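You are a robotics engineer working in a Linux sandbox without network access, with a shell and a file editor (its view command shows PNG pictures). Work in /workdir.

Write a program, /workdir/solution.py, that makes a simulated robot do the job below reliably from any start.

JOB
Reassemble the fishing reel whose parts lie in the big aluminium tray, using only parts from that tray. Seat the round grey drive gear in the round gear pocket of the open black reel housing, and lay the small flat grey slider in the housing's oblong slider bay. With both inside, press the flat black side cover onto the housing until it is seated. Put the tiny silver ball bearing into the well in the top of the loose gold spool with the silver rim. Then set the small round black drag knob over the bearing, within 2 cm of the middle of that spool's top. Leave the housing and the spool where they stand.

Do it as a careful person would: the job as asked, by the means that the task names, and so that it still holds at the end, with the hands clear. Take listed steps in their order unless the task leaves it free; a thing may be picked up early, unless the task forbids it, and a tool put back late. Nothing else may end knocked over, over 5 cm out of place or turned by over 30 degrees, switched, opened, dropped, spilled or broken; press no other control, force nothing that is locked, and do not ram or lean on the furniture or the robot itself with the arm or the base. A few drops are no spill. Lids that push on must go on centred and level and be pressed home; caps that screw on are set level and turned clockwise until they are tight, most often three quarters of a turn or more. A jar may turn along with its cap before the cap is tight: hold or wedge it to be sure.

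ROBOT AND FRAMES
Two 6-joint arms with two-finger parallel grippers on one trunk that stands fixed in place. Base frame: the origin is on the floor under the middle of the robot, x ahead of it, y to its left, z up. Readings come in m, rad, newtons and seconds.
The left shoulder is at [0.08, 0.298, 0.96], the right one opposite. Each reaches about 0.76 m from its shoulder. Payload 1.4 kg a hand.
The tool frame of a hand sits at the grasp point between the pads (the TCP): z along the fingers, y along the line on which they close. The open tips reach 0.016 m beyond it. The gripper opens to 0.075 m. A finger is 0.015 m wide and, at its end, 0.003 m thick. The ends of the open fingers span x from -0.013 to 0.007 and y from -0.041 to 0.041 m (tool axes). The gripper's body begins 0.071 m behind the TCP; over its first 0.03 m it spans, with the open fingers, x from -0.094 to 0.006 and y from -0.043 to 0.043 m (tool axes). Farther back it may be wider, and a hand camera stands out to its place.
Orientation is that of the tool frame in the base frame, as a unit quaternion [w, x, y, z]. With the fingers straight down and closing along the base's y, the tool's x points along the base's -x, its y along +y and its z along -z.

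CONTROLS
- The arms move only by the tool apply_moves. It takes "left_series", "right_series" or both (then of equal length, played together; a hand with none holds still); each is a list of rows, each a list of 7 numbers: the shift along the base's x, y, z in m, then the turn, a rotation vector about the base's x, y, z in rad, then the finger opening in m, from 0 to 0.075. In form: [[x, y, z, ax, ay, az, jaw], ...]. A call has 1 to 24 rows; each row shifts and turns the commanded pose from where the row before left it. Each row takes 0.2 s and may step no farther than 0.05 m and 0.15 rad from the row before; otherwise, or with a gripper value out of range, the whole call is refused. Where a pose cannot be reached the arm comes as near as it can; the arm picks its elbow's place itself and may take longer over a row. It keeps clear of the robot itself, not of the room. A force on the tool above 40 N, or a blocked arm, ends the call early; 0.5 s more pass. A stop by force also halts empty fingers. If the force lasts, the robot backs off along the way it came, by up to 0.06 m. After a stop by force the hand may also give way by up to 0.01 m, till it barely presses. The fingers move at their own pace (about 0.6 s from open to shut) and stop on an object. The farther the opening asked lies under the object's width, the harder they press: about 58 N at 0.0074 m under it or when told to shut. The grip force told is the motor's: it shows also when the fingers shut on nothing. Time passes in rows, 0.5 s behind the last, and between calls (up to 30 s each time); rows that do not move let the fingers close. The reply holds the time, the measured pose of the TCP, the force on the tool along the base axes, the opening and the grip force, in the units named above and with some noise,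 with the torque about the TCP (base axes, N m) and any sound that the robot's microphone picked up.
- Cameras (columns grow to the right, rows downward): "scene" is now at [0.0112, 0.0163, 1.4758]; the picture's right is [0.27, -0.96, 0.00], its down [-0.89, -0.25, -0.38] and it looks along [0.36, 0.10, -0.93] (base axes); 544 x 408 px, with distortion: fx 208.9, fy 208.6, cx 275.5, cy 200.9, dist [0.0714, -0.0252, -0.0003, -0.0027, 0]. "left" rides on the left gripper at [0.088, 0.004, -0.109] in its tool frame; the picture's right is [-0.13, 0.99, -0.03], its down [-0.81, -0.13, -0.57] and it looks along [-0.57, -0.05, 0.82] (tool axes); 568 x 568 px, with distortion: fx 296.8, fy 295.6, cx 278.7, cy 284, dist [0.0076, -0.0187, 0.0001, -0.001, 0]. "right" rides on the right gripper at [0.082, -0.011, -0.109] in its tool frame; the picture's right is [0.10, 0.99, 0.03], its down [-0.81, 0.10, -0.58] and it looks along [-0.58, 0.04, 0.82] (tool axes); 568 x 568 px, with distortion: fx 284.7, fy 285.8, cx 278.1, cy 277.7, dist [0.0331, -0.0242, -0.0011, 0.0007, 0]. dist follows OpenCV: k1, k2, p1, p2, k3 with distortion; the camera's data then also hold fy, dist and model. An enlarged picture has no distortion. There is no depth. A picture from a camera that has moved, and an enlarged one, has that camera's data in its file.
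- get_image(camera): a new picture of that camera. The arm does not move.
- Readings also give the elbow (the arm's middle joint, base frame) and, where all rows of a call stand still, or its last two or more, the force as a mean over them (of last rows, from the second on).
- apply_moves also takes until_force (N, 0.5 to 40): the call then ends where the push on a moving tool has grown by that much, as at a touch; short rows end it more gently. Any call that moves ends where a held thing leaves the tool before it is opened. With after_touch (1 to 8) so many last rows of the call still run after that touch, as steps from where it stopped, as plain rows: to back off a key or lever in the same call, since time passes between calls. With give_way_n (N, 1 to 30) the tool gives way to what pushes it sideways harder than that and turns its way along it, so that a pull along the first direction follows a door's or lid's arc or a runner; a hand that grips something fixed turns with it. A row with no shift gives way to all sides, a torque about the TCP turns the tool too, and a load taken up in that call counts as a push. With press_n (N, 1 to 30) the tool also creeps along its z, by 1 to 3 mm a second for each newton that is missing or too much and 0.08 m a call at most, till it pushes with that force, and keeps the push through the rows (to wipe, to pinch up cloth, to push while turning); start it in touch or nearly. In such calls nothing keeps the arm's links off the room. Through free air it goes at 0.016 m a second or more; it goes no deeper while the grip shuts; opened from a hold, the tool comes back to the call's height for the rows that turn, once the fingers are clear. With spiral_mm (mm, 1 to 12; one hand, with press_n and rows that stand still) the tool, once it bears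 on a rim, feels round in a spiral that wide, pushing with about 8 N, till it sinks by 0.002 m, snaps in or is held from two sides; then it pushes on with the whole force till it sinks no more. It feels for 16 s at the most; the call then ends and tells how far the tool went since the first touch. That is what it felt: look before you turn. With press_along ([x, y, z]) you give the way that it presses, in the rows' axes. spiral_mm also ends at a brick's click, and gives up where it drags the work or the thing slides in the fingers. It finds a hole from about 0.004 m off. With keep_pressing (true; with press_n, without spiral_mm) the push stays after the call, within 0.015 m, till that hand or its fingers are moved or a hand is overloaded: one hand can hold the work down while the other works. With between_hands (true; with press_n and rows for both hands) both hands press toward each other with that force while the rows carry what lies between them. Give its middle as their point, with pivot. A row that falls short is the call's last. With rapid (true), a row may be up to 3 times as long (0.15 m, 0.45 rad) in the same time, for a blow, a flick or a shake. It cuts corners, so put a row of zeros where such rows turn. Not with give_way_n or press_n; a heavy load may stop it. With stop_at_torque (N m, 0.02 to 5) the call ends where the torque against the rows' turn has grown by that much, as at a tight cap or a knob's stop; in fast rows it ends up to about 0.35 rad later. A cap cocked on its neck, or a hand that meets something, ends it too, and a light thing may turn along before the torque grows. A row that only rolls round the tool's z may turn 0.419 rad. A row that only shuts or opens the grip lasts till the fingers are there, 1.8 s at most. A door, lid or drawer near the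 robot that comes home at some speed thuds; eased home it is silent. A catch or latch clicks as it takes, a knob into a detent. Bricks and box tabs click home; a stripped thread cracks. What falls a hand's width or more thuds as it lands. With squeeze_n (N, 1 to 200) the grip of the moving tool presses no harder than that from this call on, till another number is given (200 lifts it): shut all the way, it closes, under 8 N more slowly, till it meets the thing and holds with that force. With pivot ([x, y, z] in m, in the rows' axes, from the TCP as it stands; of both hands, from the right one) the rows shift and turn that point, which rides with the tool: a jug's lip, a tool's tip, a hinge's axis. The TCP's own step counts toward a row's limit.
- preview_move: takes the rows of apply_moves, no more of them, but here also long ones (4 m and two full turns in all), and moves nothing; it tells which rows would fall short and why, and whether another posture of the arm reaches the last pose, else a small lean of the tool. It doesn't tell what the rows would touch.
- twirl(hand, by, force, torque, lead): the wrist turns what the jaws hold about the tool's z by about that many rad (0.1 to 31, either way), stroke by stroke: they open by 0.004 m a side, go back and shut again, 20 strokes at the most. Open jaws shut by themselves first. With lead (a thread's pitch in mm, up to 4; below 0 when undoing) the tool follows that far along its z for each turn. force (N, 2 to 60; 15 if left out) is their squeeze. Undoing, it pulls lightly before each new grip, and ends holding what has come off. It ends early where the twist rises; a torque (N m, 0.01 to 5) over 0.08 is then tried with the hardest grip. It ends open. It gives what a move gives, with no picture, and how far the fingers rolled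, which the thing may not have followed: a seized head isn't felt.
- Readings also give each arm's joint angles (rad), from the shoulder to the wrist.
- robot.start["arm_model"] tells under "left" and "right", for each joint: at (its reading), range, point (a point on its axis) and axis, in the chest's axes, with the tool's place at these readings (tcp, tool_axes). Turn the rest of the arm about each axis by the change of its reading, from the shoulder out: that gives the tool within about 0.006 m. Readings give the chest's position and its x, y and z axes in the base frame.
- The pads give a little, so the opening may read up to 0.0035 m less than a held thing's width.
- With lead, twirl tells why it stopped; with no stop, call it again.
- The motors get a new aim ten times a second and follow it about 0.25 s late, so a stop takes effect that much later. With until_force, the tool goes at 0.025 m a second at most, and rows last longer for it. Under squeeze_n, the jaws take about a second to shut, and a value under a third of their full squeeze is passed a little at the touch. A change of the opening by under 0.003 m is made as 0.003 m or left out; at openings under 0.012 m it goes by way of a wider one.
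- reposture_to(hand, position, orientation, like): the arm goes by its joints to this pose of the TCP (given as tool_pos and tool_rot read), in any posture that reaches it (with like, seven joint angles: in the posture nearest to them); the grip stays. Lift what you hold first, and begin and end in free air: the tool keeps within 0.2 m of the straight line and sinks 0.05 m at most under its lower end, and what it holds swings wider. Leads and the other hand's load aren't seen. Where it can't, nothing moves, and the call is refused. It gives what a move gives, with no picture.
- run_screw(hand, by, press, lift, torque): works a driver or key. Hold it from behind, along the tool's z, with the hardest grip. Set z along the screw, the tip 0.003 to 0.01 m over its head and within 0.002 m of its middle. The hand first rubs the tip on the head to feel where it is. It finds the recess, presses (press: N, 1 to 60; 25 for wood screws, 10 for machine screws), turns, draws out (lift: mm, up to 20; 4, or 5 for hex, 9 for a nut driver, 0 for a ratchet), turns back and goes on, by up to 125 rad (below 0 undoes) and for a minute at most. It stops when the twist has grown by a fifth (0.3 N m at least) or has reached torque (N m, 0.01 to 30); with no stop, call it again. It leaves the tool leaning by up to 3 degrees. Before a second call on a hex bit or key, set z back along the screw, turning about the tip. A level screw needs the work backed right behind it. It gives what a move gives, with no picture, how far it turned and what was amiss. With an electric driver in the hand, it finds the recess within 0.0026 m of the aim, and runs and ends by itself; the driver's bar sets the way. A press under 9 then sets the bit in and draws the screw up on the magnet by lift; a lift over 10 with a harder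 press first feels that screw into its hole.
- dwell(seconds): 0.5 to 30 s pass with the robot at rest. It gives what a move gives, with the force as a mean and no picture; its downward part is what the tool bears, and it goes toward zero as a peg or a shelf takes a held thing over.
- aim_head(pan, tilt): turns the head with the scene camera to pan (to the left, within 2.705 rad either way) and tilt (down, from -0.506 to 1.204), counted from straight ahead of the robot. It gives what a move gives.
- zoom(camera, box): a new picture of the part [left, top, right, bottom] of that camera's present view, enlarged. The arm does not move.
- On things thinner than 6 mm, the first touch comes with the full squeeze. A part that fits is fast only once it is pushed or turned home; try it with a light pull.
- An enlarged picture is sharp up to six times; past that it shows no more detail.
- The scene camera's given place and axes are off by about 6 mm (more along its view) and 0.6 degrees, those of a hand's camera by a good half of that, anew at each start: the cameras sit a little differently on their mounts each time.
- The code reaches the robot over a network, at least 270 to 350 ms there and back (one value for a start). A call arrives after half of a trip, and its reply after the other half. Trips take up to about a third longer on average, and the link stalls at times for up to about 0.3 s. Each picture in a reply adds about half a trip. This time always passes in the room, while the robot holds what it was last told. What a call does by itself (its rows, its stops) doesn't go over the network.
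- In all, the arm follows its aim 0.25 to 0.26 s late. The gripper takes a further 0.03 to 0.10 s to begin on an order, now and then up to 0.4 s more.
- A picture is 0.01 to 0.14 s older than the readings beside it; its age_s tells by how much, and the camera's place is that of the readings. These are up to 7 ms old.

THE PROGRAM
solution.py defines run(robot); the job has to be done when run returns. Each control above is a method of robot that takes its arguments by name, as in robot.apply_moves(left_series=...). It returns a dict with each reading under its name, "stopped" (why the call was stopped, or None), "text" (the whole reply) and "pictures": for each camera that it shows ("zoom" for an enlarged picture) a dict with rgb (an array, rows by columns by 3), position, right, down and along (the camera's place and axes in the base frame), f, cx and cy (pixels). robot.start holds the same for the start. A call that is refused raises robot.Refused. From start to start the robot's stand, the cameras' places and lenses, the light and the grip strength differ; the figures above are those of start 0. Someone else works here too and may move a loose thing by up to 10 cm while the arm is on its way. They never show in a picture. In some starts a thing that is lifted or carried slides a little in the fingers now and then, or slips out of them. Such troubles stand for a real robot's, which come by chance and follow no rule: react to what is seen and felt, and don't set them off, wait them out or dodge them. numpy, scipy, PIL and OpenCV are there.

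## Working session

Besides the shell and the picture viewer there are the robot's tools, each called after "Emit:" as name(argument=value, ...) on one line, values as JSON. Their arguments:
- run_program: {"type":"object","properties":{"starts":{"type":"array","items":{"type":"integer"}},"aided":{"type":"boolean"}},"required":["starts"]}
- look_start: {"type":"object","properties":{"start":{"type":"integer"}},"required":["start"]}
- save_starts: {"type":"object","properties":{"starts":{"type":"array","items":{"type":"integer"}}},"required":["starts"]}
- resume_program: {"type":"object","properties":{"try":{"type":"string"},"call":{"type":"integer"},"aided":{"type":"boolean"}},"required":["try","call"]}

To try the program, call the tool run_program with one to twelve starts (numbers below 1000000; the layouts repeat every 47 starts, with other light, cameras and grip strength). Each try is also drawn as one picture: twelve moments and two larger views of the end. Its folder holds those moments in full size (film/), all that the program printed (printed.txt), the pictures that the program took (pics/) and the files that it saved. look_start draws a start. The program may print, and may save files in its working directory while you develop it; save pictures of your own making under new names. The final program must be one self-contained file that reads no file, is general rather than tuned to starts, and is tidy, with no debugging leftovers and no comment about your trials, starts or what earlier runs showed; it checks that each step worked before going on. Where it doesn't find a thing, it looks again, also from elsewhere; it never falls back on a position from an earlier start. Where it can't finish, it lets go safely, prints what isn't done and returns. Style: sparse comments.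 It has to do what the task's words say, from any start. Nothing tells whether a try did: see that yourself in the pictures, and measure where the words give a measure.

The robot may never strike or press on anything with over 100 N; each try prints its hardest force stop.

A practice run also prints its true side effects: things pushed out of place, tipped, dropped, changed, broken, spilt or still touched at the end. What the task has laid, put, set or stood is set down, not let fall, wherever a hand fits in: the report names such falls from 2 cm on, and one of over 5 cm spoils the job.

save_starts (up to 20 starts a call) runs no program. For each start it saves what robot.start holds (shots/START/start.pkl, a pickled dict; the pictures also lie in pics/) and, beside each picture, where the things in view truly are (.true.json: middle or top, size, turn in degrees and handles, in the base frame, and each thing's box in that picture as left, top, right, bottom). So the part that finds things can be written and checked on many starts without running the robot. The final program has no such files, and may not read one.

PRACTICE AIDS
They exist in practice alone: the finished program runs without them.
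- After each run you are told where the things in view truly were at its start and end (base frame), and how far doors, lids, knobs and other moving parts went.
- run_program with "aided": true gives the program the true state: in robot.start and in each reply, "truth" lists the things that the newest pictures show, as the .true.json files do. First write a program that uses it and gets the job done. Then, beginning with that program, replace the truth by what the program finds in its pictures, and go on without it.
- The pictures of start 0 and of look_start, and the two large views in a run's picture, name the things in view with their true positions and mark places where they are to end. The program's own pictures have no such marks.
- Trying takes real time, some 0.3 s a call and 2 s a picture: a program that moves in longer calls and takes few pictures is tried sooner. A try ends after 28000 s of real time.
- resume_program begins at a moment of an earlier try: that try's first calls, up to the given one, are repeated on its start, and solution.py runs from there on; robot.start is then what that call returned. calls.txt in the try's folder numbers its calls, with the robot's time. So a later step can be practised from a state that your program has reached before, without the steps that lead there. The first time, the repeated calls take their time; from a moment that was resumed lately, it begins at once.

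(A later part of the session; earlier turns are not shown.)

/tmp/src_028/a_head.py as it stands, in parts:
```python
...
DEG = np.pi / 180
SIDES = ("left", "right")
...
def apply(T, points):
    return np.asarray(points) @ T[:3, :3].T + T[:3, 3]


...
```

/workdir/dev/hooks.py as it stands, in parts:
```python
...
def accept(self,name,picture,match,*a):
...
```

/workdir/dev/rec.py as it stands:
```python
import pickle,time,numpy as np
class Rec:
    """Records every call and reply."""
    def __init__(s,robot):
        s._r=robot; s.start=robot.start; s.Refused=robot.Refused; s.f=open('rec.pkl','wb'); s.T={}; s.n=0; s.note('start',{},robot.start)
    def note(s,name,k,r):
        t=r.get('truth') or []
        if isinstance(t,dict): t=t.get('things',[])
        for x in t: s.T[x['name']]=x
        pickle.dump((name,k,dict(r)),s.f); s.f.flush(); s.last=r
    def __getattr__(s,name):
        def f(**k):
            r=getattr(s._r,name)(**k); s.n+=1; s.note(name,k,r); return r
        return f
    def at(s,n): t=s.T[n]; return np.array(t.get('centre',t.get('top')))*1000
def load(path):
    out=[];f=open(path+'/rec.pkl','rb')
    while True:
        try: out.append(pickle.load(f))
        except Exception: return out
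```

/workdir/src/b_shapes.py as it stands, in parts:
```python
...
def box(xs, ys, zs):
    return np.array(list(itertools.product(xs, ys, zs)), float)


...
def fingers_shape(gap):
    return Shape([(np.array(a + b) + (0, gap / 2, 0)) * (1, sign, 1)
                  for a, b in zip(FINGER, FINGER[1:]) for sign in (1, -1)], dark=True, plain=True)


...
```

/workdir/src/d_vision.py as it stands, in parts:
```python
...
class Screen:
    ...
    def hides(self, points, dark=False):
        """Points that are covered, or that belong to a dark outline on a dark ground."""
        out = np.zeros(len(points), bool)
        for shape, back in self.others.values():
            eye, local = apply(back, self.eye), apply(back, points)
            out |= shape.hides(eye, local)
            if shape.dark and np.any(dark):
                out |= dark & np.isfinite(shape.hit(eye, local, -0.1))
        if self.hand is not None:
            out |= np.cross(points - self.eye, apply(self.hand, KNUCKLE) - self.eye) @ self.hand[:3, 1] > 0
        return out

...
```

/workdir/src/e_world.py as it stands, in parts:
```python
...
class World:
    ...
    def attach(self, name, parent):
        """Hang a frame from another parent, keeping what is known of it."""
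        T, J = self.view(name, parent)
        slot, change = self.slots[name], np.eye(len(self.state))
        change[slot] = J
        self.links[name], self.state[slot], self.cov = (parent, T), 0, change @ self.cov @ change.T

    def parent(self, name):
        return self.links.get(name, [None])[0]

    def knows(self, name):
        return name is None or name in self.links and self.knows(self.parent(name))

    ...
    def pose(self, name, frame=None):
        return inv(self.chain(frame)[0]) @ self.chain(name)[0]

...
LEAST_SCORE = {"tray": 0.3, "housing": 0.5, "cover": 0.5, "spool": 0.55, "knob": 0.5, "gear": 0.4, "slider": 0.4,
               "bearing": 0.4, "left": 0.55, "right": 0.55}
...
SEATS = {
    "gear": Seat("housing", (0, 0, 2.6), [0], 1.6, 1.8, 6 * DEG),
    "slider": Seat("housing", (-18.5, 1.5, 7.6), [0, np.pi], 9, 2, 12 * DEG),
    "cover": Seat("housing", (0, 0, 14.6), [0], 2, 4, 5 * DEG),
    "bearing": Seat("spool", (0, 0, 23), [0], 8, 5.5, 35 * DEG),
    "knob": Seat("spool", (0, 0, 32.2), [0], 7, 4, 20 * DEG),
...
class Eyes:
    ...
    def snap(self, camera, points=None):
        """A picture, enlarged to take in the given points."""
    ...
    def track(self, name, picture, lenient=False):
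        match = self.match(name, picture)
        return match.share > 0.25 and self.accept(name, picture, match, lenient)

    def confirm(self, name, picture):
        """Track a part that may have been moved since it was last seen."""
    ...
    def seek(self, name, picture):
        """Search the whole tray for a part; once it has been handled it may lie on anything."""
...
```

```bash
cd /workdir && cat src/e_world.py
```

```text
# ---------------------------------------------------------------- estimation

class World:
    """A tree of frames whose errors make up the state of a Kalman filter."""

    OFFSETS = [0.03, 0.04, 0.04, 0.05, 0.05, 0.05]
    WANDER = np.array([2.5, 3, 4, 5, 4, 4]) / 1000
    JITTER = np.array([1.5, 0.5, 0.5, 1.5, 2, 2]) / 1000
    BENDING = [0.015] * 3
    BACKLASH = np.array([2.5, 0, 0, 0, 1.5, 2]) / 1000

    def __init__(self, arms):
        self.arms, self.links, self.slots = arms, {}, {}
        self.state, self.cov = np.zeros(0), np.zeros((0, 0))
        self.last = {side: arm.joints for side, arm in arms.items()}
        self.slack = {side: np.zeros(6) for side in arms}

    def put_arm(self, side, mount):
        self.put(side, None, None, np.r_[self.OFFSETS, self.WANDER, self.BENDING])
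        self.put(side + " camera", side, mount, [4, 4, 4, 0.005, 0.005, 0.005])

    def put(self, name, parent, T, sigma):
        if name not in self.slots:
            self.slots[name] = len(self.state) + np.arange(len(sigma))
            self.state, self.cov = np.pad(self.state, (0, len(sigma))), np.pad(self.cov, (0, len(sigma)))
        slot = self.slots[name]
        self.links[name] = parent, T
        self.state[slot] = self.cov[slot] = self.cov[:, slot] = 0
        self.loosen(name, sigma)

    def loosen(self, name, sigma):
        slot = self.slots[name]
        self.cov[slot, slot] += np.square(sigma)

    def attach(self, name, parent):
        """Hang a frame from another parent, keeping what is known of it."""
        T, J = self.view(name, parent)
        slot, change = self.slots[name], np.eye(len(self.state))
        change[slot] = J
        self.links[name], self.state[slot], self.cov = (parent, T), 0, change @ self.cov @ change.T

    def parent(self, name):
        return self.links.get(name, [None])[0]

    def knows(self, name):
        return name is None or name in self.links and self.knows(self.parent(name))

    def forget(self, name):
        self.links.pop(name, None)

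    def drift(self, side):
        """Forget what was learnt about the joints' local errors as far as the arm has moved."""
        joints, slot = self.arms[side].joints, self.slots[side][6:12]
        self.slack[side] = self.slack_at(side, joints)
        way, self.last[side] = np.abs(joints - self.last[side]), joints
        kept = np.exp(-way.sum() / 1.5)
        self.state[slot] *= kept
        self.cov[slot] *= kept
        self.cov[:, slot] *= kept
        self.cov[slot, slot] += self.WANDER ** 2 * (1 - kept ** 2) + self.JITTER ** 2 * np.minimum(way / 0.005, 1)

    def slack_at(self, side, joints):
        return np.clip(self.slack[side] - (joints - self.last[side]), -self.BACKLASH, self.BACKLASH)

    def joint_errors(self, side, joints):
        """The matrix that turns an arm's part of the state into errors of its joint angles."""
        T, J = self.arms[side].forward(joints)
        lever = J[2] + np.cross(J[3:].T, T[:3, :3] @ (-40, 0, -130))[:, 2]
        return np.c_[np.eye(6), np.eye(6), np.diag(lever / (1, 300, 300, 100, 1, 1))[:, 1:4]]

    def reading(self, side, T):
        """What an arm has to read for its tool to be truly at T."""
        arm = self.arms[side]
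        joints = arm.solve(T)[0]
        links = joints - self.joint_errors(side, joints) @ self.state[self.slots[side]]
        ahead = np.clip((links - self.last[side] - self.slack[side]) / 0.0005, -1, 1)
        motors = links + ahead * self.BACKLASH - (1 - np.abs(ahead)) * self.slack[side]
        return arm.forward(motors)[0] @ inv(arm.forward(joints)[0]) @ T

    def chain(self, name):
        """A frame's pose, and how the state moves it."""
        J = np.zeros((6, len(self.state)))
        if name is None:
            return np.eye(4), J
        slot = self.slots[name]
        if name in self.arms:
            arm = self.arms[name]
            if arm.joints is not self.last[name]:
                self.drift(name)
            errors = self.joint_errors(name, arm.joints)
            T, by_joints = arm.forward(arm.joints + self.slack[name] + errors @ self.state[slot])
            J[:, slot] = adjoint(pose(T[:3, 3])) @ by_joints @ errors
            return T, J
        parent, link = self.links[name]
        T, J = self.chain(parent)
        T = T @ link @ pose(self.state[slot[:3]])
        J[:, slot] = adjoint(T)
        return T @ pose(turn=self.state[slot[3:]]), J

    def pose(self, name, frame=None):
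        return inv(self.chain(frame)[0]) @ self.chain(name)[0]

    def view(self, name, camera):
        (T, J), (C, K) = self.chain(name), self.chain(camera)
        return inv(C) @ T, adjoint(inv(T)) @ (J - K)

    def spread(self, name, camera):
        J = self.view(name, camera)[1]
        return J @ self.cov @ J.T + MODEL_ERROR

    def observe(self, name, camera, seen, info, noise):
        """Take in a pose seen from a camera, unless it is far too unlikely."""
        prior = self.state.copy()
        for _ in range(4):
            T, J = self.view(name, camera)
            weight = np.linalg.solve(np.eye(6) + info @ (J @ self.cov @ J.T + noise), info)
            news = twist(inv(T) @ seen) + J @ (self.state - prior)
            gain = self.cov @ J.T @ weight
            self.state = prior + gain @ news
        if news @ weight @ news > 50:
            self.state = prior
            return False
        self.cov -= gain @ J @ self.cov
        self.cov = (self.cov + self.cov.T) / 2
        return True


MODEL_ERROR = np.diag([0.15, 0.15, 0.15, 0.008, 0.008, 0.004]) ** 2
LYING = np.array([10, 10, 0.2, 0.01, 0.01, 0.25])
PERCHED = np.array([10, 10, 2, 0.1, 0.1, 0.25])
ASKEW = np.array([10, 10, 4, 0.25, 0.25, 0.25])
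NUDGED = np.array([1, 1, 0.05, 0.003, 0.003, 0.03])
SHAKEN = np.array([1, 1, 1, 0.04, 0.04, 0.04])
SETTLED = np.array([2, 2, 2, 0.15, 0.15, 0.15])
PARTS = ["housing", "cover", "spool", "knob", "gear", "slider", "bearing"]
LEAST_SCORE = {"tray": 0.3, "housing": 0.5, "cover": 0.5, "spool": 0.55, "knob": 0.5, "gear": 0.4, "slider": 0.4,
               "bearing": 0.4, "left": 0.55, "right": 0.55}

Area = namedtuple("Area", "parent pose radius sigma handicap")
Seat = namedtuple("Seat", "base place yaws sideways upward tilt")
SEATS = {
    "gear": Seat("housing", (0, 0, 2.6), [0], 1.6, 1.8, 6 * DEG),
    "slider": Seat("housing", (-18.5, 1.5, 7.6), [0, np.pi], 9, 2, 12 * DEG),
    "cover": Seat("housing", (0, 0, 14.6), [0], 2, 4, 5 * DEG),
    "bearing": Seat("spool", (0, 0, 23), [0], 8, 5.5, 35 * DEG),
    "knob": Seat("spool", (0, 0, 32.2), [0], 7, 4, 20 * DEG),
}


class Eyes:
    """Takes pictures and keeps the world up to date from them."""

    def __init__(self, robot, arms, world):
        self.robot, self.arms, self.world = robot, arms, world
        self.shapes = make_shapes()
        self.whole = {name: Picture(robot.start["pictures"][name]) for name in ("scene", *SIDES)}
        self.mounts = {side: inv(arms[side].tool) @ self.whole[side].told for side in SIDES}
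        self.handled = set()
        self.start_afresh()

    def start_afresh(self):
        """Forget everything but how the assembled parts sit."""
        for name in ["tray"] + PARTS:
            if self.world.parent(name) == "floor":
                self.world.forget(name)
        for side in SIDES:
            self.world.put_arm(side, self.mounts[side])
        self.calibrated = set()

    def snap(self, camera, points=None):
        """A picture, enlarged to take in the given points."""
        frame = camera + " camera"
        if points is None:
            picture = Picture(self.robot.get_image(camera=camera)["pictures"][camera])
        else:
            whole = self.whole[camera]
            whole.pose = self.world.pose(frame)
            spots = whole.pixels(points)
            half = np.clip((np.ptp(spots, axis=0) / whole.size).max(), 0.17, 0.99) * whole.size / 2
            middle = np.clip((spots.min(0) + spots.max(0)) / 2, half, whole.size - half)
            area = [int(v) for v in np.r_[middle - half, middle + half]]
            picture = Picture(self.robot.zoom(camera=camera, box=area)["pictures"]["zoom"])
        if camera in self.arms:
            arm = self.arms[camera]
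            arm.pose = picture.told @ inv(self.mounts[camera])
            arm.joints = arm.solve(arm.pose, arm.joints)[0]
            self.shapes[camera] = fingers_shape(arm.gap)
        picture.camera, picture.frame, picture.pose = camera, frame, self.world.pose(frame)
        return picture

    def screen(self, name, picture):
        others = {other: (self.shapes[other], inv(self.world.pose(other)))
                  for other in PARTS + [picture.camera] if other != name and self.world.knows(other)}
        hand = self.world.pose(picture.camera) if picture.camera in SIDES else None
        return Screen(picture.pose[:3, 3], others, hand)

    def find(self, name, picture, T, radius, turn, spread):
        """Matches for a thing near T, the best first."""
        shape, depth = self.shapes[name], np.sqrt(spread[2, 2])
        levels = (-depth, 0, depth) if depth > 6 else (0,)
        cell = np.clip(shape.radius / 60, 0.8, 2.5)
        step = 3 * cell / shape.radius
        n = int(min(turn, shape.period / 2) / step + 0.5)
        yaws, screen = np.arange(-n, n + 1) * step, self.screen(name, picture)
        matches = []
        for look in filter(None, (shape, self.shapes.get("glaring " + name))):
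            if all(match.score < LEAST_SCORE[name] for match in matches):
                fits = [Match(picture, look, guess, guess, spread, screen, 2.5 * cell) for level in levels
                        for guess in picture.search(look, T @ pose((0, 0, level)), radius, yaws, screen, cell)]
                matches += [match for match in fits if match.share > 0.25]
        return sorted(matches, key=lambda match: -match.score)

    def accept(self, name, picture, match, lenient=False):
        seen, shape = inv(picture.pose) @ match.pose, self.shapes[name]
        depth = np.r_[inv(seen)[:3, 3] * shape.error / shape.radius, 0, 0, 0]
        return (match.score > LEAST_SCORE[name] * (0.5 if lenient else 1)
                and self.world.observe(name, picture.frame, seen, match.info, MODEL_ERROR + np.outer(depth, depth)))

    def match(self, name, picture, doubt=np.zeros(6)):
        """Fit a thing where it is expected, searching as widely as it is uncertain."""
        picture.pose, T = self.world.pose(picture.frame), self.world.pose(name)
        shape, spread = self.shapes[name], self.world.spread(name, picture.frame) + np.diag(doubt ** 2)
        sigma, screen = np.sqrt(np.diag(spread)), self.screen(name, picture)
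        guesses = [(shape, T)]
        if norm(sigma[:3]) > 2 and picture.shows(apply(T, shape.corners)).mean() > 0.3:
            near = self.find(name, picture, T, min(3 * norm(sigma[:3]), 150), 2.5 * sigma[5], spread)
            guesses += [(match.shape, match.pose) for match in near[:1]]
        return max((Match(picture, *guess, T, spread, screen) for guess in guesses), key=lambda match: match.score)

    def track(self, name, picture, lenient=False):
        match = self.match(name, picture)
        return match.share > 0.25 and self.accept(name, picture, match, lenient)

    def confirm(self, name, picture):
        """Track a part that may have been moved since it was last seen."""
        lying = self.world.parent(name) == "floor"
        doubt = 4 * NUDGED if lying else 3 * SHAKEN
        self.world.loosen(name, doubt / 25)
        stayed, moved = self.match(name, picture), self.match(name, picture, doubt)
        sure = np.linalg.eigvalsh(self.world.spread(name, picture.frame)[:3, :3])[1] < 2 ** 2
        if moved.score < max(stayed.score + 0.12, LEAST_SCORE[name]) and self.accept(name, picture, stayed, sure):
            return True
        self.world.loosen(name, doubt)
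        return self.accept(name, picture, moved)

    def calibrate(self, side, landmarks):
        fingers = apply(self.world.pose(side), box((6,), (-55, 55), (-35, 25)))
        if not self.track(side, self.snap(side, fingers), lenient=True):
            raise Setback(f"the {side} camera does not see its fingers")
        self.world.loosen(side + " camera", [0.5, 0.5, 0.5, 0, 0, 0])
        picture = self.snap(side)
        if sum(self.track(name, picture) for name in landmarks) < min(2, len(landmarks)):
            raise Setback(f"the {side} camera does not see the parts")
        self.calibrated.add(side)

    def look(self, side, *wanted):
        world = self.world
        points = [apply(world.pose(side), box((6,), (-45, 45), (-20, 25)))]
        for name in wanted:
            margin = min(6 + 2 * np.sqrt(np.trace(world.spread(name, side + " camera")[:3, :3])), 40)
            points += [apply(world.pose(name), self.shapes[name].corners) + shift for shift in ring(margin, 0, n=6)]
        picture = self.snap(side, np.vstack(points))
        self.track(side, picture)
        return self.follow(picture, wanted)

    def follow(self, picture, wanted):
        """Track the parts in a picture; returns the wanted ones that were not found."""
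        world = self.world
        for name in PARTS:
            if world.parent(name) == "floor":
                world.loosen(name, 0.2 * NUDGED)
                if name not in wanted:
                    self.track(name, picture)
        return [name for name in wanted if not (world.knows(name) and self.confirm(name, picture))]

    def find_tray(self):
        world = self.world
        for pan in (0.0, 0.4, -0.4):
            self.robot.aim_head(pan=pan, tilt=1.05)
            told = Picture(self.robot.get_image(camera="scene")["pictures"]["scene"]).told
            world.put("scene camera", None, told, [6, 6, 9, 0.01, 0.01, 0.01])
            world.put("floor", None, flat(0, 0, self.arms["left"].pivots[1, 2] - 200), [0, 0, 20, 0, 0, 0])
            ahead = world.pose("floor") @ flat(0, 0, 0, pan) @ pose((420, 0, 0))
            picture = self.snap("scene", apply(ahead, box((-260, 300), (-420, 420), (0,))))
            found = self.find("tray", picture, ahead, 260, np.pi, np.diag([20, 20, 16, 0.01, 0.01, 0.1]) ** 2)
            if found:
                T = found[0].pose
                world.put("tray", "floor", flat(*T[:2, 3], 0, wrap(2 * yaw_of(T)) / 2), [30, 30, 0.3, 0.005, 0.005, 0.1])
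                if self.accept("tray", picture, found[0]):
                    return
                world.forget("tray")
        raise Setback("the tray was not found")

    def inside_tray(self, points):
        """How far points lie inside the edge of the tray's floor."""
        beyond = np.abs(apply(inv(self.world.pose("tray")), points)[..., :2]) - (TRAY_FLOOR - 18)
        return 18 - norm(np.maximum(beyond, 0)) - np.minimum(beyond.max(-1), 0)

    def colourless(self, name, picture, T):
        inner = apply(T, self.shapes[name].corners * (0.6, 0.6, 1))
        tint = (picture.sample(picture.rgb, inner, 0.5) + 20.0) / (np.median(picture.rgb, (0, 1)) + 20)
        return np.ptp(np.median(np.log(tint), 0)) < 0.3

    def askew(self, name, picture, T):
        """Matches near T for a part that has come to rest with one side up."""
        corners, matches = self.shapes[name].corners, []
        for turn in ring(0.3, 0, n=6):
            guess = T @ pose(turn=turn)
            guess = raised(guess, apply(T, corners)[:, 2].min() - apply(guess, corners)[:, 2].min())
            matches += self.find(name, picture, guess, 10, 0.15, np.diag(ASKEW ** 2))[:1]
        return matches

    def plausible(self, name, picture, match, leeway):
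        """Whether a match is in the tray, has the right colour, and is neither another part nor inside one."""
        world, middle = self.world, match.pose[:3, 3]
        others = {other: (self.shapes[other], inv(world.pose(other)))
                  for other in PARTS if world.parent(other) == "floor"}
        buried = Screen(middle + (0, 0, 500), others, None).hides(apply(raised(match.pose, leeway), match.shape.points))
        ray = unit(middle - picture.pose[:3, 3])
        mistaken = any(norm(np.cross(ray, world.pose(other)[:3, 3] - middle)) < 7
                       for other in others if {name, other} <= set(PARTS[3:]))
        return (match.share > 0.5 and self.inside_tray(middle) > 0 and buried.mean() < 0.1 and not mistaken
                and (name == "spool" or self.colourless(name, picture, match.pose)))

    def seek(self, name, picture):
        """Search the whole tray for a part; once it has been handled it may lie on anything."""
        world = self.world
        world.forget(name)
        picture.pose = world.pose(picture.frame)
        areas = [Area("floor", flat(*world.pose("tray")[:2, 3]), 175, LYING, 0)]
        if name in self.handled:
            home = SEATS[name]
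            areas.append(Area("tray", flat(0, 0, 10), 175, PERCHED, 0.1))
            areas += [Area(home.base, raised(pose(home.place), up), 25, PERCHED, 0.05 + up / 400)
                      for up in (0, 5, 10) if world.knows(home.base)]
        doubt = np.diag(world.spread("tray", picture.frame))
        found = [(match, area) for area in areas for match in self.find(
            name, picture, world.pose(area.parent) @ area.pose, area.radius, np.pi, np.diag(area.sigma ** 2 + doubt))]

        def ranked():
            return sorted(found, key=lambda item: item[1].handicap - item[0].score)

        if name in self.handled:
            found += [(match, Area("tray", None, None, ASKEW, 0.16))
                      for rough, _ in ranked()[:4] for match in self.askew(name, picture, rough.pose)]
        for match, area in ranked():
            if match.score - area.handicap > 0.45 and self.plausible(name, picture, match, area.sigma[2]):
                T = inv(world.pose(area.parent)) @ match.pose
                T = flat(*T[:2, 3], 0, yaw_of(T)) if area.parent == "floor" else T
                world.put(name, area.parent, T, area.sigma * (5, 5, 1, 1, 1, 1))
                if self.accept(name, picture, match):
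                    return True
                world.forget(name)
        return False

    def survey(self):
        world = self.world
        if not world.knows("tray"):
            self.find_tray()
        corners = box(*np.outer(TRAY_FLOOR + 6, (-1, 1)), (0, 25))
        picture = self.overview = self.snap("scene", apply(world.pose("tray"), corners))
        lost = [name for name in self.handled if world.knows(SEATS[name].base) and not world.knows(name)]
        for name in sorted(PARTS, key=lambda name: name not in lost):
            if world.knows(name) and (self.match(name, picture).share < 0.4 or self.confirm(name, picture)):
                continue
            if world.knows(world.parent(name)):
                self.seek(name, picture)

    def scan(self, side, name):
        """Search the tray for a part with a hand's camera, a quarter at a time."""
        for x, y in itertools.product((1, -1), repeat=2):
            quarter = box((-20 * x, TRAY_FLOOR[0] * x), (-20 * y, TRAY_FLOOR[1] * y), (0, 20))
            picture = self.snap(side, apply(self.world.pose("tray"), quarter))
            self.follow(picture, ())
            if self.seek(name, picture):
                return

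    def bare_floor(self, name):
        """Spots all over the tray, and the room round each once the named part is lifted."""
        world, picture = self.world, self.overview
        picture.pose = world.pose(picture.frame)
        x, y = np.meshgrid(*[np.arange(-half, half) for half in TRAY_FLOOR + 2])
        tray = world.pose("tray")
        spots = apply(world.pose("floor") @ flat(*tray[:2, 3], 0, yaw_of(tray)), np.stack([x, y, 0 * x], -1))
        colour = picture.sample(picture.rgb, spots, 0.5)
        change = np.log((colour + 10.0) / (cv2.medianBlur(colour, 15) + 10.0))
        tint = np.log((colour + 10.0) / (np.median(colour, (0, 1)) + 10))
        bare = (np.abs(change).max(2) < 0.1) & (tint.mean(2) > -0.3) & (np.ptp(tint, axis=2) < 0.06)
        back = inv(world.pose(name))
        own = self.shapes[name].hit(apply(back, picture.pose[:3, 3]), apply(back, spots.reshape(-1, 3)), 3)
        taken = self.screen(name, picture).hides(spots.reshape(-1, 3))
        bare = (bare | np.isfinite(own).reshape(x.shape)) & ~taken.reshape(x.shape) & (self.inside_tray(spots) > 0)
        return spots.reshape(-1, 3), cv2.distanceTransform(bare.astype(np.uint8), cv2.DIST_L2, 5).ravel()
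```

```bash
cd /workdir && cat src/f_job.py
```

```text
# ---------------------------------------------------------------- planning

class Grip:
    """Where the pads meet a part: spot, height of the fingertips, width, and headings (None: any)."""

    def __init__(self, spot, tips, width, opening, turns=(None,)):
        self.spot, self.tips, self.turns = np.array(spot, float), tips, turns
        self.width, self.opening = width, opening

    def hand(self, T, heading, lean):
        hand = hand_pose(heading, lean)
        along = (apply(hand, TIPS)[:, 2].min() + self.spot[2] - self.tips - 2 * hand[2, 0]) / hand[2, 2]
        return T @ flat(*self.spot, -yaw_of(T)) @ hand @ pose((-2, 0, -along))


ACROSS_X = (90 * DEG, -90 * DEG)
GRIPS = {
    "gear": Grip((0, 0, 10), 5.5, 7.7, 16),
    "slider": Grip((0, 6.5, 5), 2, 19, 26, ACROSS_X),
    "cover": Grip((-10.5, 1, 3.3), 0, 56, 65, ACROSS_X),
    "bearing": Grip((0, 0, 2.5), 0, 11, 20),
    "knob": Grip((0, 0, 2), 0, 25.4, 33),
}
COVER_MIDDLE = Grip((-9.5, 3.5, 4.2), 4.2, 0, 0)
GEAR_TIP = 10 * DEG  # the gear goes into its pocket near edge first

Plan = namedtuple("Plan", "cost side lean first last base seat")


class Planner:
    """Chooses the arm and the way to hold a part, and a stopover where one hold will not do."""

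    def __init__(self, arms, world, eyes):
        self.arms, self.world, self.eyes = arms, world, eyes

    def clearance(self, points, skip):
        """The least room between points and the known parts, the tray or what stands behind it."""
        ahead, _, up = apply(inv(self.world.pose("tray")), points).T
        room = min(np.maximum(self.eyes.inside_tray(points) + 4 + 0.5 * up, up - TRAY_RIM).min(), up.min() + 3,
                   np.maximum(TRAY_FLOOR[0] + 14 - ahead, up - CLUTTER_HEIGHT).min())
        for name in PARTS:
            if name != skip and self.world.knows(name):
                room = min(room, self.eyes.shapes[name].distance(apply(inv(self.world.pose(name)), points)).min())
        return room

    def cost(self, side, hand, name, gap=None):
        """How awkward a pose of the hand is; infinite if it cannot be taken."""
        arm = self.arms[side]
        joints, margin = arm.solve(self.world.reading(side, hand))
        if margin < 0.05 or arm.solve(raised(arm.forward(joints)[0], 45), joints)[1] < 0.05:
            return np.inf
        camera = apply(hand @ self.eyes.mounts[side], [(0, 0, -10)])
        room = (self.clearance(camera, name) - 26) / 3
        if gap is not None:
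            sight = np.linspace(apply(hand, TIPS[0]), camera[0], 20)[1:10]
            room = min(room, self.clearance(apply(hand, finger_points(gap)), name), self.clearance(sight, name) / 2)
        return (max(0, 0.25 - margin) * 10 + max(0, 1 - joints[2]) ** 2 * 20 + joints[5] ** 2
                + max(0, 2.5 - room) ** 2 + max(0, 215 - camera[0, 0]) / 10 + 12 * norm(hand[2, :2] + (0.1, 0)) ** 2)

    def holds(self, name, grip, T, gap=None, tip=0.0):
        """The cost and heading of each way to hold a part at a pose."""
        table = {}
        for side, lean, turn in itertools.product(SIDES, np.arange(0, 33, 4) * DEG, grip.turns):
            if turn is None:
                headings = self.arms[side].bearing(T[:3, 3]) + np.arange(-60, 61, 15) * DEG
            else:
                headings = [yaw_of(T) + turn]
            table[side, lean, turn] = min((self.cost(side, grip.hand(T, heading, lean + tip), name, gap), heading)
                                          for heading in headings)
        return table

    @staticmethod
    def join(taking, leaving, base, seat):
        key = min(taking, key=lambda key: taking[key][0] + leaving[key][0])
        return Plan(taking[key][0] + leaving[key][0], *key[:2], taking[key][1], leaving[key][1], base, seat)

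    def plan(self, name):
        world, grip, home = self.world, GRIPS[name], SEATS[name]
        seats = [flat(*home.place, yaw) for yaw in home.yaws]
        ends = [self.holds(name, grip, world.pose(home.base) @ seat, tip=GEAR_TIP * (name == "gear")) for seat in seats]

        def onward(table):
            return min((self.join(table, end, home.base, seat) for end, seat in zip(ends, seats)), key=lambda p: p.cost)

        start = self.holds(name, grip, world.pose(name), grip.opening)
        plans = [onward(start)]
        if plans[0].cost > 2.5 + min(cost for end in ends for cost, _ in end.values()):
            for seat in self.stopovers(name):
                there = self.holds(name, grip, world.pose("tray") @ seat, grip.opening)
                first = self.join(start, there, "tray", seat)
                plans.append(first._replace(cost=first.cost + onward(there).cost + 2.5))
        best = min(plans, key=lambda plan: plan.cost)
        if np.isinf(best.cost):
            raise Setback(f"the {name} or its place is out of reach")
        return best

    def stopovers(self, name):
        """Poses on a bare spot of the tray that both arms reach easily."""
        shape, grip = self.eyes.shapes[name], GRIPS[name]
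        middle = (shape.corners.min(0) + shape.corners.max(0)) * (0.5, 0.5, 0)
        spots, room = self.eyes.bare_floor(name)
        spare = room - norm((shape.corners - middle)[:, :2]).max()
        stretch = np.max([norm(spots[:, :2] - arm.pivots[0, :2]) for arm in self.arms.values()], 0)
        best = np.argmax(np.minimum(spare, 9) - np.maximum(stretch - 480, 0) / 20 - np.maximum(300 - spots[:, 0], 0) / 5)
        if spare[best] < -3:
            return []
        yaws = np.arange(0, 360, 30) * DEG if grip.turns[0] else [0]
        x, y, _ = apply(inv(self.world.pose("tray")), spots[best])
        return [flat(x, y, 0, yaw) @ pose(-middle) for yaw in yaws]


# ---------------------------------------------------------------- the job

class Job:
    def __init__(self, robot):
        self.arms = {side: Arm(robot, side) for side in SIDES}
        self.world = World(self.arms)
        self.eyes = Eyes(robot, self.arms, self.world)
        self.planner = Planner(self.arms, self.world, self.eyes)
        self.out = set(SIDES)
        self.shifts = itertools.cycle((0, -25, 10, -12))
        self.taken_from = None
        self.pressed = self.jammed = False

    # -- moving

    def height(self, hand):
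        return apply(inv(self.world.pose("floor")) @ hand, TIPS)[:, 2].min()

    def go(self, side, T, pace=6.0):
        self.arms[side].go(self.world.reading(side, T), pace)

    def glide(self, side, *targets, push=0.0):
        self.arms[side].glide([self.world.reading(side, T) for T in targets], 3, push)

    def lower(self, side, T, touch=False):
        """Go down to a pose, leaning on it more while the joints stop short."""
        for push in (0.0, 0.4, 1.0, 2.0, 3.0):
            self.glide(side, T, push=push + 0.8 * touch)
            if self.world.pose(side)[2, 3] < T[2, 3] + 1:
                return

    def rise(self, side, height):
        hand = self.world.pose(side)
        if self.height(hand) < height - 3:
            self.go(side, raised(hand, height - self.height(hand)), 8)

    def travel(self, side, T, height):
        """Go over T, with the fingertips at a height above the tray's floor."""
        self.rise(side, height)
        self.go(side, raised(T, height - self.height(T)), 18)

    def carry(self, side, name, T):
        """Take a held part over T, as low as the way allows."""
        way = np.linspace(self.world.pose(side)[:2, 3], T[:2, 3], 30)
        shape, spool = self.eyes.shapes[name], self.world.pose("spool")[:2, 3]
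        bottom = 42 if norm(way - spool).min() < 40 + shape.radius / 2 else 27
        hanging = self.height(self.world.pose(side)) - apply(self.world.pose(name, "floor"), shape.corners)[:, 2].min()
        self.travel(side, T, bottom + np.clip(hanging, 0, 15))

    def park(self):
        for side in sorted(self.out):
            arm = self.arms[side]
            if side in self.eyes.calibrated:
                with suppress(Setback):
                    self.rise(side, 40)
                    self.rise(side, 70)
            arm.swing(arm.drawn_in(arm.bearing(arm.pose[:3, 3])))
            arm.swing(arm.drawn_in(10 * DEG * np.sign(arm.pivots[0, 1])))
            self.out.remove(side)

    def bring(self, side):
        """Bring an arm out over the tray and, the first time, learn its errors there."""
        if side in self.out:
            return
        self.park()
        arm, world, eyes = self.arms[side], self.world, self.eyes
        landmarks = list(filter(world.knows, PARTS[:4]))
        middle = np.mean([world.pose(name)[:3, 3] for name in landmarks[:1] + landmarks + ["tray"]], 0)
        bearing = arm.bearing(middle)
        radius = np.clip(norm(middle[:2] - arm.pivots[0, :2]), 380, 470) + next(self.shifts)
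        arm.jaw = 60
        self.out.add(side)
        arm.swing(arm.drawn_in(bearing))
        arm.swing(flat(*arm.pivots[0, :2], middle[2] + 110, bearing) @ pose((radius, 0, 0)) @ hand_pose(0, 12 * DEG))
        if side not in eyes.calibrated:
            eyes.calibrate(side, landmarks)

    # -- looking

    def hunt(self, name):
        """Look from the hands for a part that the scene camera does not find."""
        for side in SIDES:
            if not self.world.knows(name):
                self.bring(side)
                self.eyes.scan(side, name)
        if not self.world.knows(name):
            raise Setback(f"the {name} was not found")

    def see(self, side, *names):
        missing = self.eyes.look(side, *[name for name in names if name != "tray"])
        if missing:
            if self.world.parent(missing[0]) not in (*SIDES, "floor"):
                self.eyes.seek(missing[0], self.eyes.snap(side))
            raise Setback(f"the {missing[0]} is not where it was expected")

    def in_place(self, name):
        home = SEATS[name]
        if not (self.world.knows(name) and self.world.knows(home.base)):
            return False
        T = self.world.pose(name, home.base)
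        off = T[:3, 3] - home.place
        return norm(off[:2]) < home.sideways and abs(off[2]) < home.upward and tilt_of(T) < home.tilt

    # -- handling

    def line_up(self, side, target, names, slack):
        """Bring the tool to a target that moves with what the camera sees."""
        for _ in range(4):
            for _ in range(6):
                self.go(side, target())
                error = difference(target(), self.world.pose(side))
                if norm(error[:2]) < 0.7 * slack and abs(error[2]) < 1.5:
                    break
            self.see(side, *names)
            error = difference(target(), self.world.pose(side))
            if norm(error[:2]) < slack and abs(error[2]) < 2.5:
                return

    def pick(self, name, plan):
        side, grip, world, home = plan.side, GRIPS[name], self.world, SEATS[name]
        arm, turn = self.arms[side], plan.first - yaw_of(world.pose(name))
        on_base = norm(world.pose(name, home.base)[:2, 3] - home.place[:2]) < 15
        names = [home.base, name] if on_base else [name]
        low = 2 if on_base and name == "cover" else 0  # any lower, the pads would take the housing too

        def hand(height):
            T = world.pose(name)
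            return raised(grip.hand(T, yaw_of(T) + turn if grip.turns[0] else plan.first, plan.lean), height)

        self.bring(side)
        self.rise(side, 55)
        arm.jaw = grip.opening
        self.travel(side, hand(0), max(55, self.height(hand(30))))
        self.see(side, *names)
        self.go(side, hand(25), 10)
        self.see(side, *names)
        if self.in_place(name) and not self.jammed:
            raise Setback(f"on a closer look the {name} is in place")
        miss = np.zeros(6)
        for _ in range(4):
            self.line_up(side, lambda: hand(self.eyes.shapes[name].height - grip.tips + 2), names, 1.5)
            self.lower(side, stepped(hand(low), -miss), touch=grip.tips + low == 0)
            self.see(side, *names)
            error = difference(world.pose(side), hand(low))
            if norm(error[:2]) < 2.5 and error[2] < 1.8:
                break
            miss[:2] += np.clip(0.6 * error[:2], -2, 2)
        if norm(error[:3]) > 4:
            raise Setback(f"the fingers do not get down to the {name}")
        self.lift(side, name, names)

    def lift(self, side, name, names):
        arm, grip, world, base = self.arms[side], GRIPS[name], self.world, SEATS[name].base
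        self.taken_from, self.jammed = world.pose(side), False
        self.eyes.handled.add(name)
        world.attach(name, side)
        arm.squeeze(25)
        if not -4.5 < arm.gap - grip.width < 2.5:
            raise Setback(f"the fingers did not close on the {name}")
        world.links[name][1][1, 3] -= apply(world.pose(name, side), grip.spot)[1]
        world.loosen(name, [1.5, 1.5, 0.7, 0.03, 0.03, 0.1])
        self.see(side, *names)
        stood = world.pose(base, "tray")
        self.rise(side, max(27, self.height(self.taken_from) + 12))
        self.see(side, *names)
        if norm(difference(world.pose(base, "tray"), stood)) > 3:
            raise Setback(f"the {base} came along with the {name}")

    def place(self, name, plan):
        side, base, world = plan.side, plan.base, self.world
        bearing = self.arms[side].bearing((world.pose(base) @ plan.seat)[:3, 3])
        out = np.array([np.cos(bearing), np.sin(bearing), 0])
        into_pocket = (name, base) == ("gear", "housing")

        def hand(height, outward=0.0):
            step = np.r_[out * outward + (0, 0, height), np.cross(out, (0, 0, GEAR_TIP * into_pocket))]
            goal, held = stepped(world.pose(base) @ plan.seat, step), world.pose(side, name)
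            if not GRIPS[name].turns[0]:
                goal = goal @ flat(0, 0, 0, plan.last - heading_of(goal @ held))
            return goal @ held

        self.carry(side, name, hand(0))
        self.see(side, base, name)
        if base == "tray" or name == "knob":
            self.line_up(side, lambda: hand(6), [base, name], 3 if base == "tray" else 1.2)
            self.lower(side, hand(0.5), touch=True)
        elif name == "gear":
            self.sink_gear(side, hand, out)
        elif name == "cover":
            self.land_cover(side, hand)
        else:
            self.hold_in_mouth(side, hand, name, base)
        self.release(name, plan)

    def sink_gear(self, side, hand, out):
        """Dip the gear's near edge into the pocket and draw it against the wall, so the far edge can follow."""
        world, names = self.world, ["housing", "gear"]
        self.line_up(side, lambda: hand(20.5, 2), names, 1.2)
        for _ in range(6):
            self.line_up(side, lambda: hand(9.4, 2), names, 1)
            self.glide(side, hand(4.9, 2), hand(2.9, 0.5), hand(1.9, -3.5))
            for inward in (3.5, 4.5, 5.5, 7):
                if difference(world.pose(side), hand(0))[:3] @ out < -1.5:
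                    break
                self.glide(side, hand(2.2, -inward))
            self.see(side, *names)
            ray = unit(world.pose("gear")[:3, 3] - world.pose(side + " camera")[:3, 3])
            if norm(np.cross(ray, world.pose("gear")[:3, 3] - apply(world.pose("housing"), (0, 0, 5.2)))) < 1.3:
                return

    def land_cover(self, side, hand):
        names = ["housing", "cover"]
        for _ in range(6):
            self.line_up(side, lambda: hand(9.5), names, 1)
            self.lower(side, hand(2), touch=True)
            self.see(side, *names)
            if norm(apply(self.world.pose("cover", "housing"), prism(BODY, 0))[:, :2] - BODY).max() < 1.1:
                return
            self.go(side, raised(self.world.pose(side), 7))
        raise Setback("the cover does not come to lie square on the housing")

    def hold_in_mouth(self, side, hand, name, base):
        """Stop with the fingertips just over the rim: below it they would wedge as they open."""
        top = self.eyes.shapes[base].height
        rim = top - SEATS[name].place[2]
        tips = apply(self.world.pose(side, name), TIPS)[:, 2].min()
        self.line_up(side, lambda: hand(rim + max(1.5, 3.2 - tips)), [base, name], 1.5)
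        for _ in range(4):
            if self.height(self.world.pose(side)) > top + 1.5:
                return
            self.go(side, raised(self.world.pose(side), 2.5))
        raise Setback(f"the fingers are stuck in the {base}")

    def release(self, name, plan):
        world, side = self.world, plan.side
        parent, sigma = ("floor", np.minimum(SETTLED, LYING)) if plan.base == "tray" else (plan.base, SETTLED)
        T = world.pose(name, parent)
        self.arms[side].open(self.arms[side].gap + 5)
        world.put(name, parent, flat(*T[:2, 3], plan.seat[2, 3], yaw_of(T)), sigma)
        self.rise(side, self.height(world.pose(side)) + 25)
        self.see(side, plan.base, name)

    def press_cover(self):
        world = self.world
        table = self.planner.holds("cover", COVER_MIDDLE, world.pose("cover"))
        (side, lean, _), (_, heading) = min(table.items(), key=lambda item: item[1])
        arm = self.arms[side]

        def hand(height):
            T = hand_pose(heading, lean)
            return pose(apply(world.pose("cover"), COVER_MIDDLE.spot) + (0, 0, height) - apply(T, TIPS[0])) @ T

        self.bring(side)
        self.travel(side, hand(0), 50)
        arm.open(4)
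        self.see(side, "housing", "cover")
        self.line_up(side, lambda: hand(7), ["housing", "cover"], 1.5)
        arm.sounds = ""
        self.glide(side, hand(0), push=3)
        for _ in range(10):
            if "snap" in arm.sounds or arm.force[2] > 34 or arm.press(4)["stopped"]:
                break
        self.pressed = "snap" in arm.sounds
        self.jammed = not self.pressed
        if self.pressed:
            world.put("cover", "housing", pose(SEATS["cover"].place), 0.3 * SHAKEN)
        self.rise(side, 50)
        world.loosen(side, np.r_[np.zeros(6), world.WANDER, np.zeros(3)])
        if self.jammed:
            raise Setback("the cover did not snap on")
        self.see(side, "housing", "cover")

    # -- the order of work

    def undone(self):
        return [name for name, home in SEATS.items() if not (self.pressed and home.base == "housing")
                and (name == "cover" or not self.in_place(name))]

    def advance(self):
        """Look at the tray and do the first step that is still to be done."""
        self.park()
        self.eyes.survey()
        for name in filter(self.in_place, SEATS):
            self.world.attach(name, SEATS[name].base)
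        for name in self.undone()[:1]:
            for wanted in ("spool", SEATS[name].base, name):
                self.hunt(wanted)
            if self.jammed or not self.in_place(name):
                self.jammed = False
                plan = self.planner.plan(name)
                self.pick(name, plan)
                self.place(name, plan)
            elif name == "cover":
                self.press_cover()
            return True
        return False

    def let_go(self):
        """Put a part that is still in a hand back where it came from."""
        world = self.world
        for name, side in itertools.product(SEATS, SIDES):
            if world.parent(name) == side:
                arm = self.arms[side]
                arm.play([arm.aim] * 3)
                if arm.gap > 2:
                    with suppress(Setback):
                        if norm(difference(self.taken_from, world.pose(side))[:2]) > 5:
                            self.carry(side, name, self.taken_from)
                        self.lower(side, self.taken_from)
                    arm.open(arm.gap + 6)
                world.forget(name)


def run(robot):
    job, in_a_row = Job(robot), 0
    for _ in range(30):
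        try:
            if not job.advance():
                print("The reel is assembled.")
                return
            in_a_row = 0
        except (Setback, robot.Refused) as trouble:
            print(f"Setback: {trouble}.")
            job.let_go()
            job.park()
            in_a_row += 1
            if in_a_row == 7:
                break
            if in_a_row % 2 == 0:
                job.eyes.start_afresh()
    job.park()
    print("Not done, these parts are not fitted:", ", ".join(job.undone()))
```

```bash
cd /workdir && cat dev/fingtest.py && cat mk.sh lg.sh sm.sh && cat dev/ed.py && ls dev && cat dev/t_all.py
```

```text
import sys,re; sys.path.insert(0,'/workdir')
from dev.core import *
for d in sorted(x for a in sys.argv[1:] for x in glob.glob('/workdir/runs/'+a)):
    R=load(d); L=open(d+'/log.txt').read()
    class F: start=R[0][2]
    arms={s:Arm(F,s) for s in SIDES}; M={s:inv(arms[s].tool)@Picture(R[0][2]['pictures'][s]).told for s in SIDES}
    for s in SIDES:
        rows=[]
        idx=[i for i,r in enumerate(R) if r[0]=='zoom' and r[1]['camera']==s and re.search(rf'\[{i}\] +{s} ',L)]
        for i in idx:
            cal=R[i+1][0]=='get_image'
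            if not cal and idx.index(i)%5: continue
            p=Picture(R[i][2]['pictures']['zoom']); gap=[r[2][s+'_finger_gap'] for r in R[:i] if s+'_finger_gap' in r[2]][-1]*1000
            S=fingers_shape(gap); S.dark=False; T=p.pose@inv(M[s]); sc=Screen(p.pose[:3,3],{},T); sp=np.diag([4,4,4,.01,.01,.007])**2
            ms=sorted([Match(p,S,g,g,sp,sc,3.5) for g in p.search(S,T,20,[0],sc,1.4)],key=lambda m:-m.score); m=Match(p,S,ms[0].pose,T,sp,sc)
            other=[x.score for x in ms if norm((x.pose-m.pose)[:3,3])>3]+[0]
            S.dark=True; m2=Match(p,S,m.pose,T,sp,sc)
            rows.append((cal,m.score,other[0],m2.score,*(inv(T)@m.pose)[:3,3],*(inv(T)@m2.pose)[:3,3]))
        if not rows: continue
        a=np.array(rows,float); c=a[:,0]>0; med=np.median(a[:,4:7],0); dev=norm(a[:,4:7]-med); med2=np.median(a[:,7:],0)
        print(d[14:],s,'cal',a[c,1],'2nd',a[c,2].max().round(2),'dev',dev[c].max().round(1),'| rest min',a[~c,1].min().round(2),'dev',dev[~c].max().round(1),'| dark min',a[:,3].min().round(2),'dev',norm(a[:,7:]-med2).max().round(1),'diff',(med-med2).round(1),flush=True)
cat /workdir/src/*.py /workdir/dev/hooks.py /workdir/dev/$1.py > /workdir/solution.py
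grep -v -E '\]    (glide|\w+ ok|left NO|right NO)|line_up|None ..stops so' $(ls -d runs/$1*|head -1)/log.txt | cut -c1-200
for d in runs/$1*; do echo "== $d"; grep -E '  plan |PRINT|!! [^N]|heard|END' $d/log.txt | grep -v '\] !! None' | sed -E 's/\[ *[-0-9.]+ +[-0-9.]+ *\] //; s/ +/ /g; s/\(the readings.*one//' | cut -c1-150 | tr '\n' ';'; echo; done
def sub(f,a,b):
    import glob
    f=(glob.glob('/workdir/src/'+f+'_*')+[f])[0]; s=open(f).read(); assert a in s,(f,a); open(f,'w').write(s.replace(a,b))
def between(f,a,b,new):
    import glob
    f=(glob.glob('/workdir/src/'+f+'_*')+[f])[0]; s=open(f).read(); i=s.index(a); j=s.index(b,i+1) if b else len(s); open(f,'w').write(s[:i]+new+s[j:])
__pycache__
ba.py
base.py
core.py
eba.py
eba2.py
ed.py
errfit.py
fingtest.py
fric.py
heldtest.py
hooks.py
kin.py
late.py
lay.py
lib.py
mont.py
ov.py
pick.py
pics.py
rec.py
replay.py
seektest.py
shapes.py
slide.py
stiff.py
t_all.py
t_data.py
t_drop.py
t_gear.py
t_ins.py
t_probe.py
t_settle.py
t_spiral.py
tr.py
_run=run
def run(robot):
    ROBOT[0]=Rec(robot); _run(ROBOT[0]); log('END',f't={time.time()-T0:.0f}')
```

```bash
cd /workdir && cp -r src /tmp/src_030 && python3 - <<'E'
from dev.ed import *
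sub('b','for sign in (1, -1)], dark=True, plain=True)','for sign in (1, -1)], plain=True)')
sub('d','''        for shape, back in self.others.values():
            eye, local''','''        for name, (shape, back) in self.others.items():
            eye, local''')
sub('d','if shape.dark and np.any(dark):','if (shape.dark or name in SIDES) and np.any(dark):')
sub('e','''    def track(self, name, picture, lenient=False):
        match = self.match(name, picture)
        return match.share > 0.25 and self.accept(name, picture, match, lenient)
''','''    def track(self, name, picture):
        match = self.match(name, picture)
        return match.share > 0.25 and self.accept(name, picture, match)
''')
sub('e','self.snap(side, fingers), lenient=True):','self.snap(side, fingers)):')
sub('e','[0, np.pi], 9, 2, 12 * DEG)','[0, np.pi], 9, 3.5, 20 * DEG)')
sub('e','''        if moved.score < max(stayed.score + 0.12, LEAST_SCORE[name]) and''','''        margin = 0.12 if lying or picture.camera in SIDES else 0.25
        if moved.score < max(stayed.score + margin, LEAST_SCORE[name]) and''')
sub('e','''        self.handled = set()
''','''        self.handled, self.sunk = set(), set()
''')
sub('e','''            if world.knows(name) and (self.match(name, picture).share < 0.4 or self.confirm(name, picture)):
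                continue
''','''            if name in self.sunk:
                continue
            if world.knows(name) and (self.match(name, picture).share < 0.4 or self.confirm(name, picture)):
                continue
''')
sub('f','''            self.world.attach(name, SEATS[name].base)
''','''            self.world.attach(name, SEATS[name].base)
            self.eyes.sunk |= {name} - {"cover", "knob"}
''')
sub('f','''            if self.world.parent(missing[0]) not in (*SIDES, "floor"):
                self.eyes.seek(missing[0], self.eyes.snap(side))
''','''            if self.world.parent(missing[0]) not in (*SIDES, "floor", None):
                around = apply(self.world.pose(missing[0]), box((-45, 45), (-45, 45), (0,)))
                self.eyes.seek(missing[0], self.eyes.snap(side, around))
''')
E
cat dev/hooks.py; grep -n "sunk" src/*.py
```

```text
import sys,time,os; sys.path.insert(0,'/workdir/dev')
from rec import Rec
np.set_printoptions(precision=1,suppress=True,linewidth=200)
LOG=open('log.txt','w'); ROBOT=[None]; T0=time.time()
def log(*a): print(f'[{ROBOT[0].n}]',*a,file=LOG,flush=True)
os.makedirs('ov',exist_ok=True)
def tw(T): return twist(T)*[1,1,1,1/DEG,1/DEG,1/DEG]
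_accept=Eyes.accept
def accept(self,name,picture,match,*a):
    pre=self.world.pose(name)
    if not hasattr(picture,'ov'): picture.ov=(255*(picture.rgb/255.)**0.7).astype(np.uint8); picture.n=ROBOT[0].n
    ok=_accept(self,name,picture,match,*a)
    if hasattr(match,'edges'):
        for u in picture.pixels(apply(match.pose,match.edges[0])): cv2.circle(picture.ov,(int(u[0]*16),int(u[1]*16)),10,(0,255,0) if ok else (255,0,0),-1,cv2.LINE_AA,4)
    cv2.imwrite(f'ov/{picture.n:04d}.jpg',picture.ov[...,::-1])
    log(f'   {name} {("MOVED" if not a and sys._getframe(1).f_code.co_name=="confirm" else "ok") if ok else "NO"} sc {match.score:.2f} sh {match.share:.2f} d',tw(inv(pre)@match.pose))
    return ok
Eyes.accept=accept
def traced(cls,n):
    f=getattr(cls,n)
    def g(self,*a,**k):
        log(n,*[x for x in a if isinstance(x,(str,int,float))],f't={time.time()-T0:.0f}'); r=f(self,*a,**k)
        if isinstance(r,Plan): log('  plan',round(r.cost,1),r.side,r.base,r.seat[:2,3],np.array([r.lean,r.first,r.last])/DEG)
        return r
    setattr(cls,n,g)
for _n in ('advance','let_go','bring','pick','place','plan','line_up','release','check','set_down','route','recover','press_cover'):
    if hasattr(Job,_n): traced(Job,_n)
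_glide=Arm.glide
def glide(self,targets,*a,**k):
    target=targets[-1]; d=difference(target,self.pose)[:3]; r=_glide(self,targets,*a,**k); log('   glide',d,'err',(self.pose-target)[:3,3],'F',self.force,'gap',round(self.gap,1)); return r
Arm.glide=glide
NAMES={'main drive gear':'gear','gear pocket':'housing','oscillation slider':'slider','reel side cover':'cover','large ball bearing':'bearing','gold spool':'spool','loose drag knob':'knob'}
def truths():
    T=ROBOT[0].T
    return '; '.join(f"{v} {np.array(T[k].get('centre',T[k].get('top')))*1000} y{T[k].get('yaw')} t{T[k].get('tilt')}" for k,v in NAMES.items() if k in T)
_press=Arm.press
def press(self,*a,**k):
    p=self.pose; r=_press(self,*a,**k); log('   press',difference(self.pose,p)*[1,1,1,57,57,57],self.force,[l for l in r['text'].split('\n') if not l.startswith(('left','right','chest','head','clock','stop'))]); return r
Arm.press=press
for _n in ('plan',): traced(Planner,_n)
def truerel(name,base):
    T=ROBOT[0].T; N={v:k for k,v in NAMES.items()}
    if N[name] not in T or base not in N or N[base] not in T: return ''
    p,g=T[N[base]],T[N[name]]; c=np.array(p.get('top',p.get('centre')))*1000-(0,0,2.6 if base=='housing' else 16.1)
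    return f"true mid {apply(inv(flat(*c,p['yaw']*DEG*(base=='housing'))),np.array(g['centre'])*1000)} yaw {wrap((g['yaw']-p['yaw'])*DEG)/DEG:.0f} tilt {g['tilt']} base {c} {p['yaw']}"
def state(j,name):
    base=SEATS[name].base
    if not (j.world.knows(name) and j.world.knows(base)): return name+' unknown'
    T=j.world.pose(name,base); c=j.eyes.shapes[name].corners
    return f'{name} at {T[:3,3]} mid {apply(T,(c.min(0)+c.max(0))/2)} yaw {yaw_of(T)/DEG:.1f} tilt {tilt_of(T)/DEG:.1f} | '+truerel(name,base)
_see=Job.see
def see(self,side,*names):
    try: _see(self,side,*names)
    finally:
        if len(names)>1: log('S',state(self,names[-1]))
        elif names[0] in GRIPS and self.world.knows(names[0]): log('S spot in tool',apply(self.world.pose(names[0],side),GRIPS[names[0]].spot),'tips',round(apply(self.world.pose(side,names[0]),TIPS)[:,2].min(),1),'gap',round(self.arms[side].gap,1))
Job.see=see

_play=Arm.play
def play(self,*a,**k):
    r=_play(self,*a,**k)
    x=[l for l in r['text'].split('\n') if not l.startswith(('left','right','chest','head','clock','stop'))]
    if r['stopped'] or x: log('!!',r['stopped'],x,'gap',round(self.gap,1))
    return r
Arm.play=play
_survey=Eyes.survey
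def survey(self):
    _survey(self)
    for name in SEATS:
        if name in self.handled: log('R',JOB[0].in_place(name),self.world.parent(name),state(JOB[0],name))
Eyes.survey=survey
JOB=[None]; _init=Job.__init__
def init(self,r): JOB[0]=self; _init(self,r)
Job.__init__=init
_print=print
def print(*a,**k):
    _print(*a,**k)
    if 'file' not in k: log('PRINT',*a)
src/e_world.py:160:        self.handled, self.sunk = set(), set()
src/e_world.py:367:            if name in self.sunk:
src/f_job.py:399:            self.eyes.sunk |= {name} - {"cover", "knob"}
```

```bash
cd /workdir && python3 - <<'E'
from dev.ed import *
sub('f','''        for name in filter(self.in_place, SEATS):
            self.world.attach(name, SEATS[name].base)
            self.eyes.sunk |= {name} - {"cover", "knob"}
''','''        for name in filter(self.in_place, SEATS):
            self.world.attach(name, SEATS[name].base)
        self.eyes.sunk = set(filter(self.in_place, ("gear", "slider", "bearing")))
''')
E
cat src/*.py > solution.py && python3 -m pyflakes solution.py; python3 -c "import solution"
```

```text
python3.13: No module named pyflakes
```

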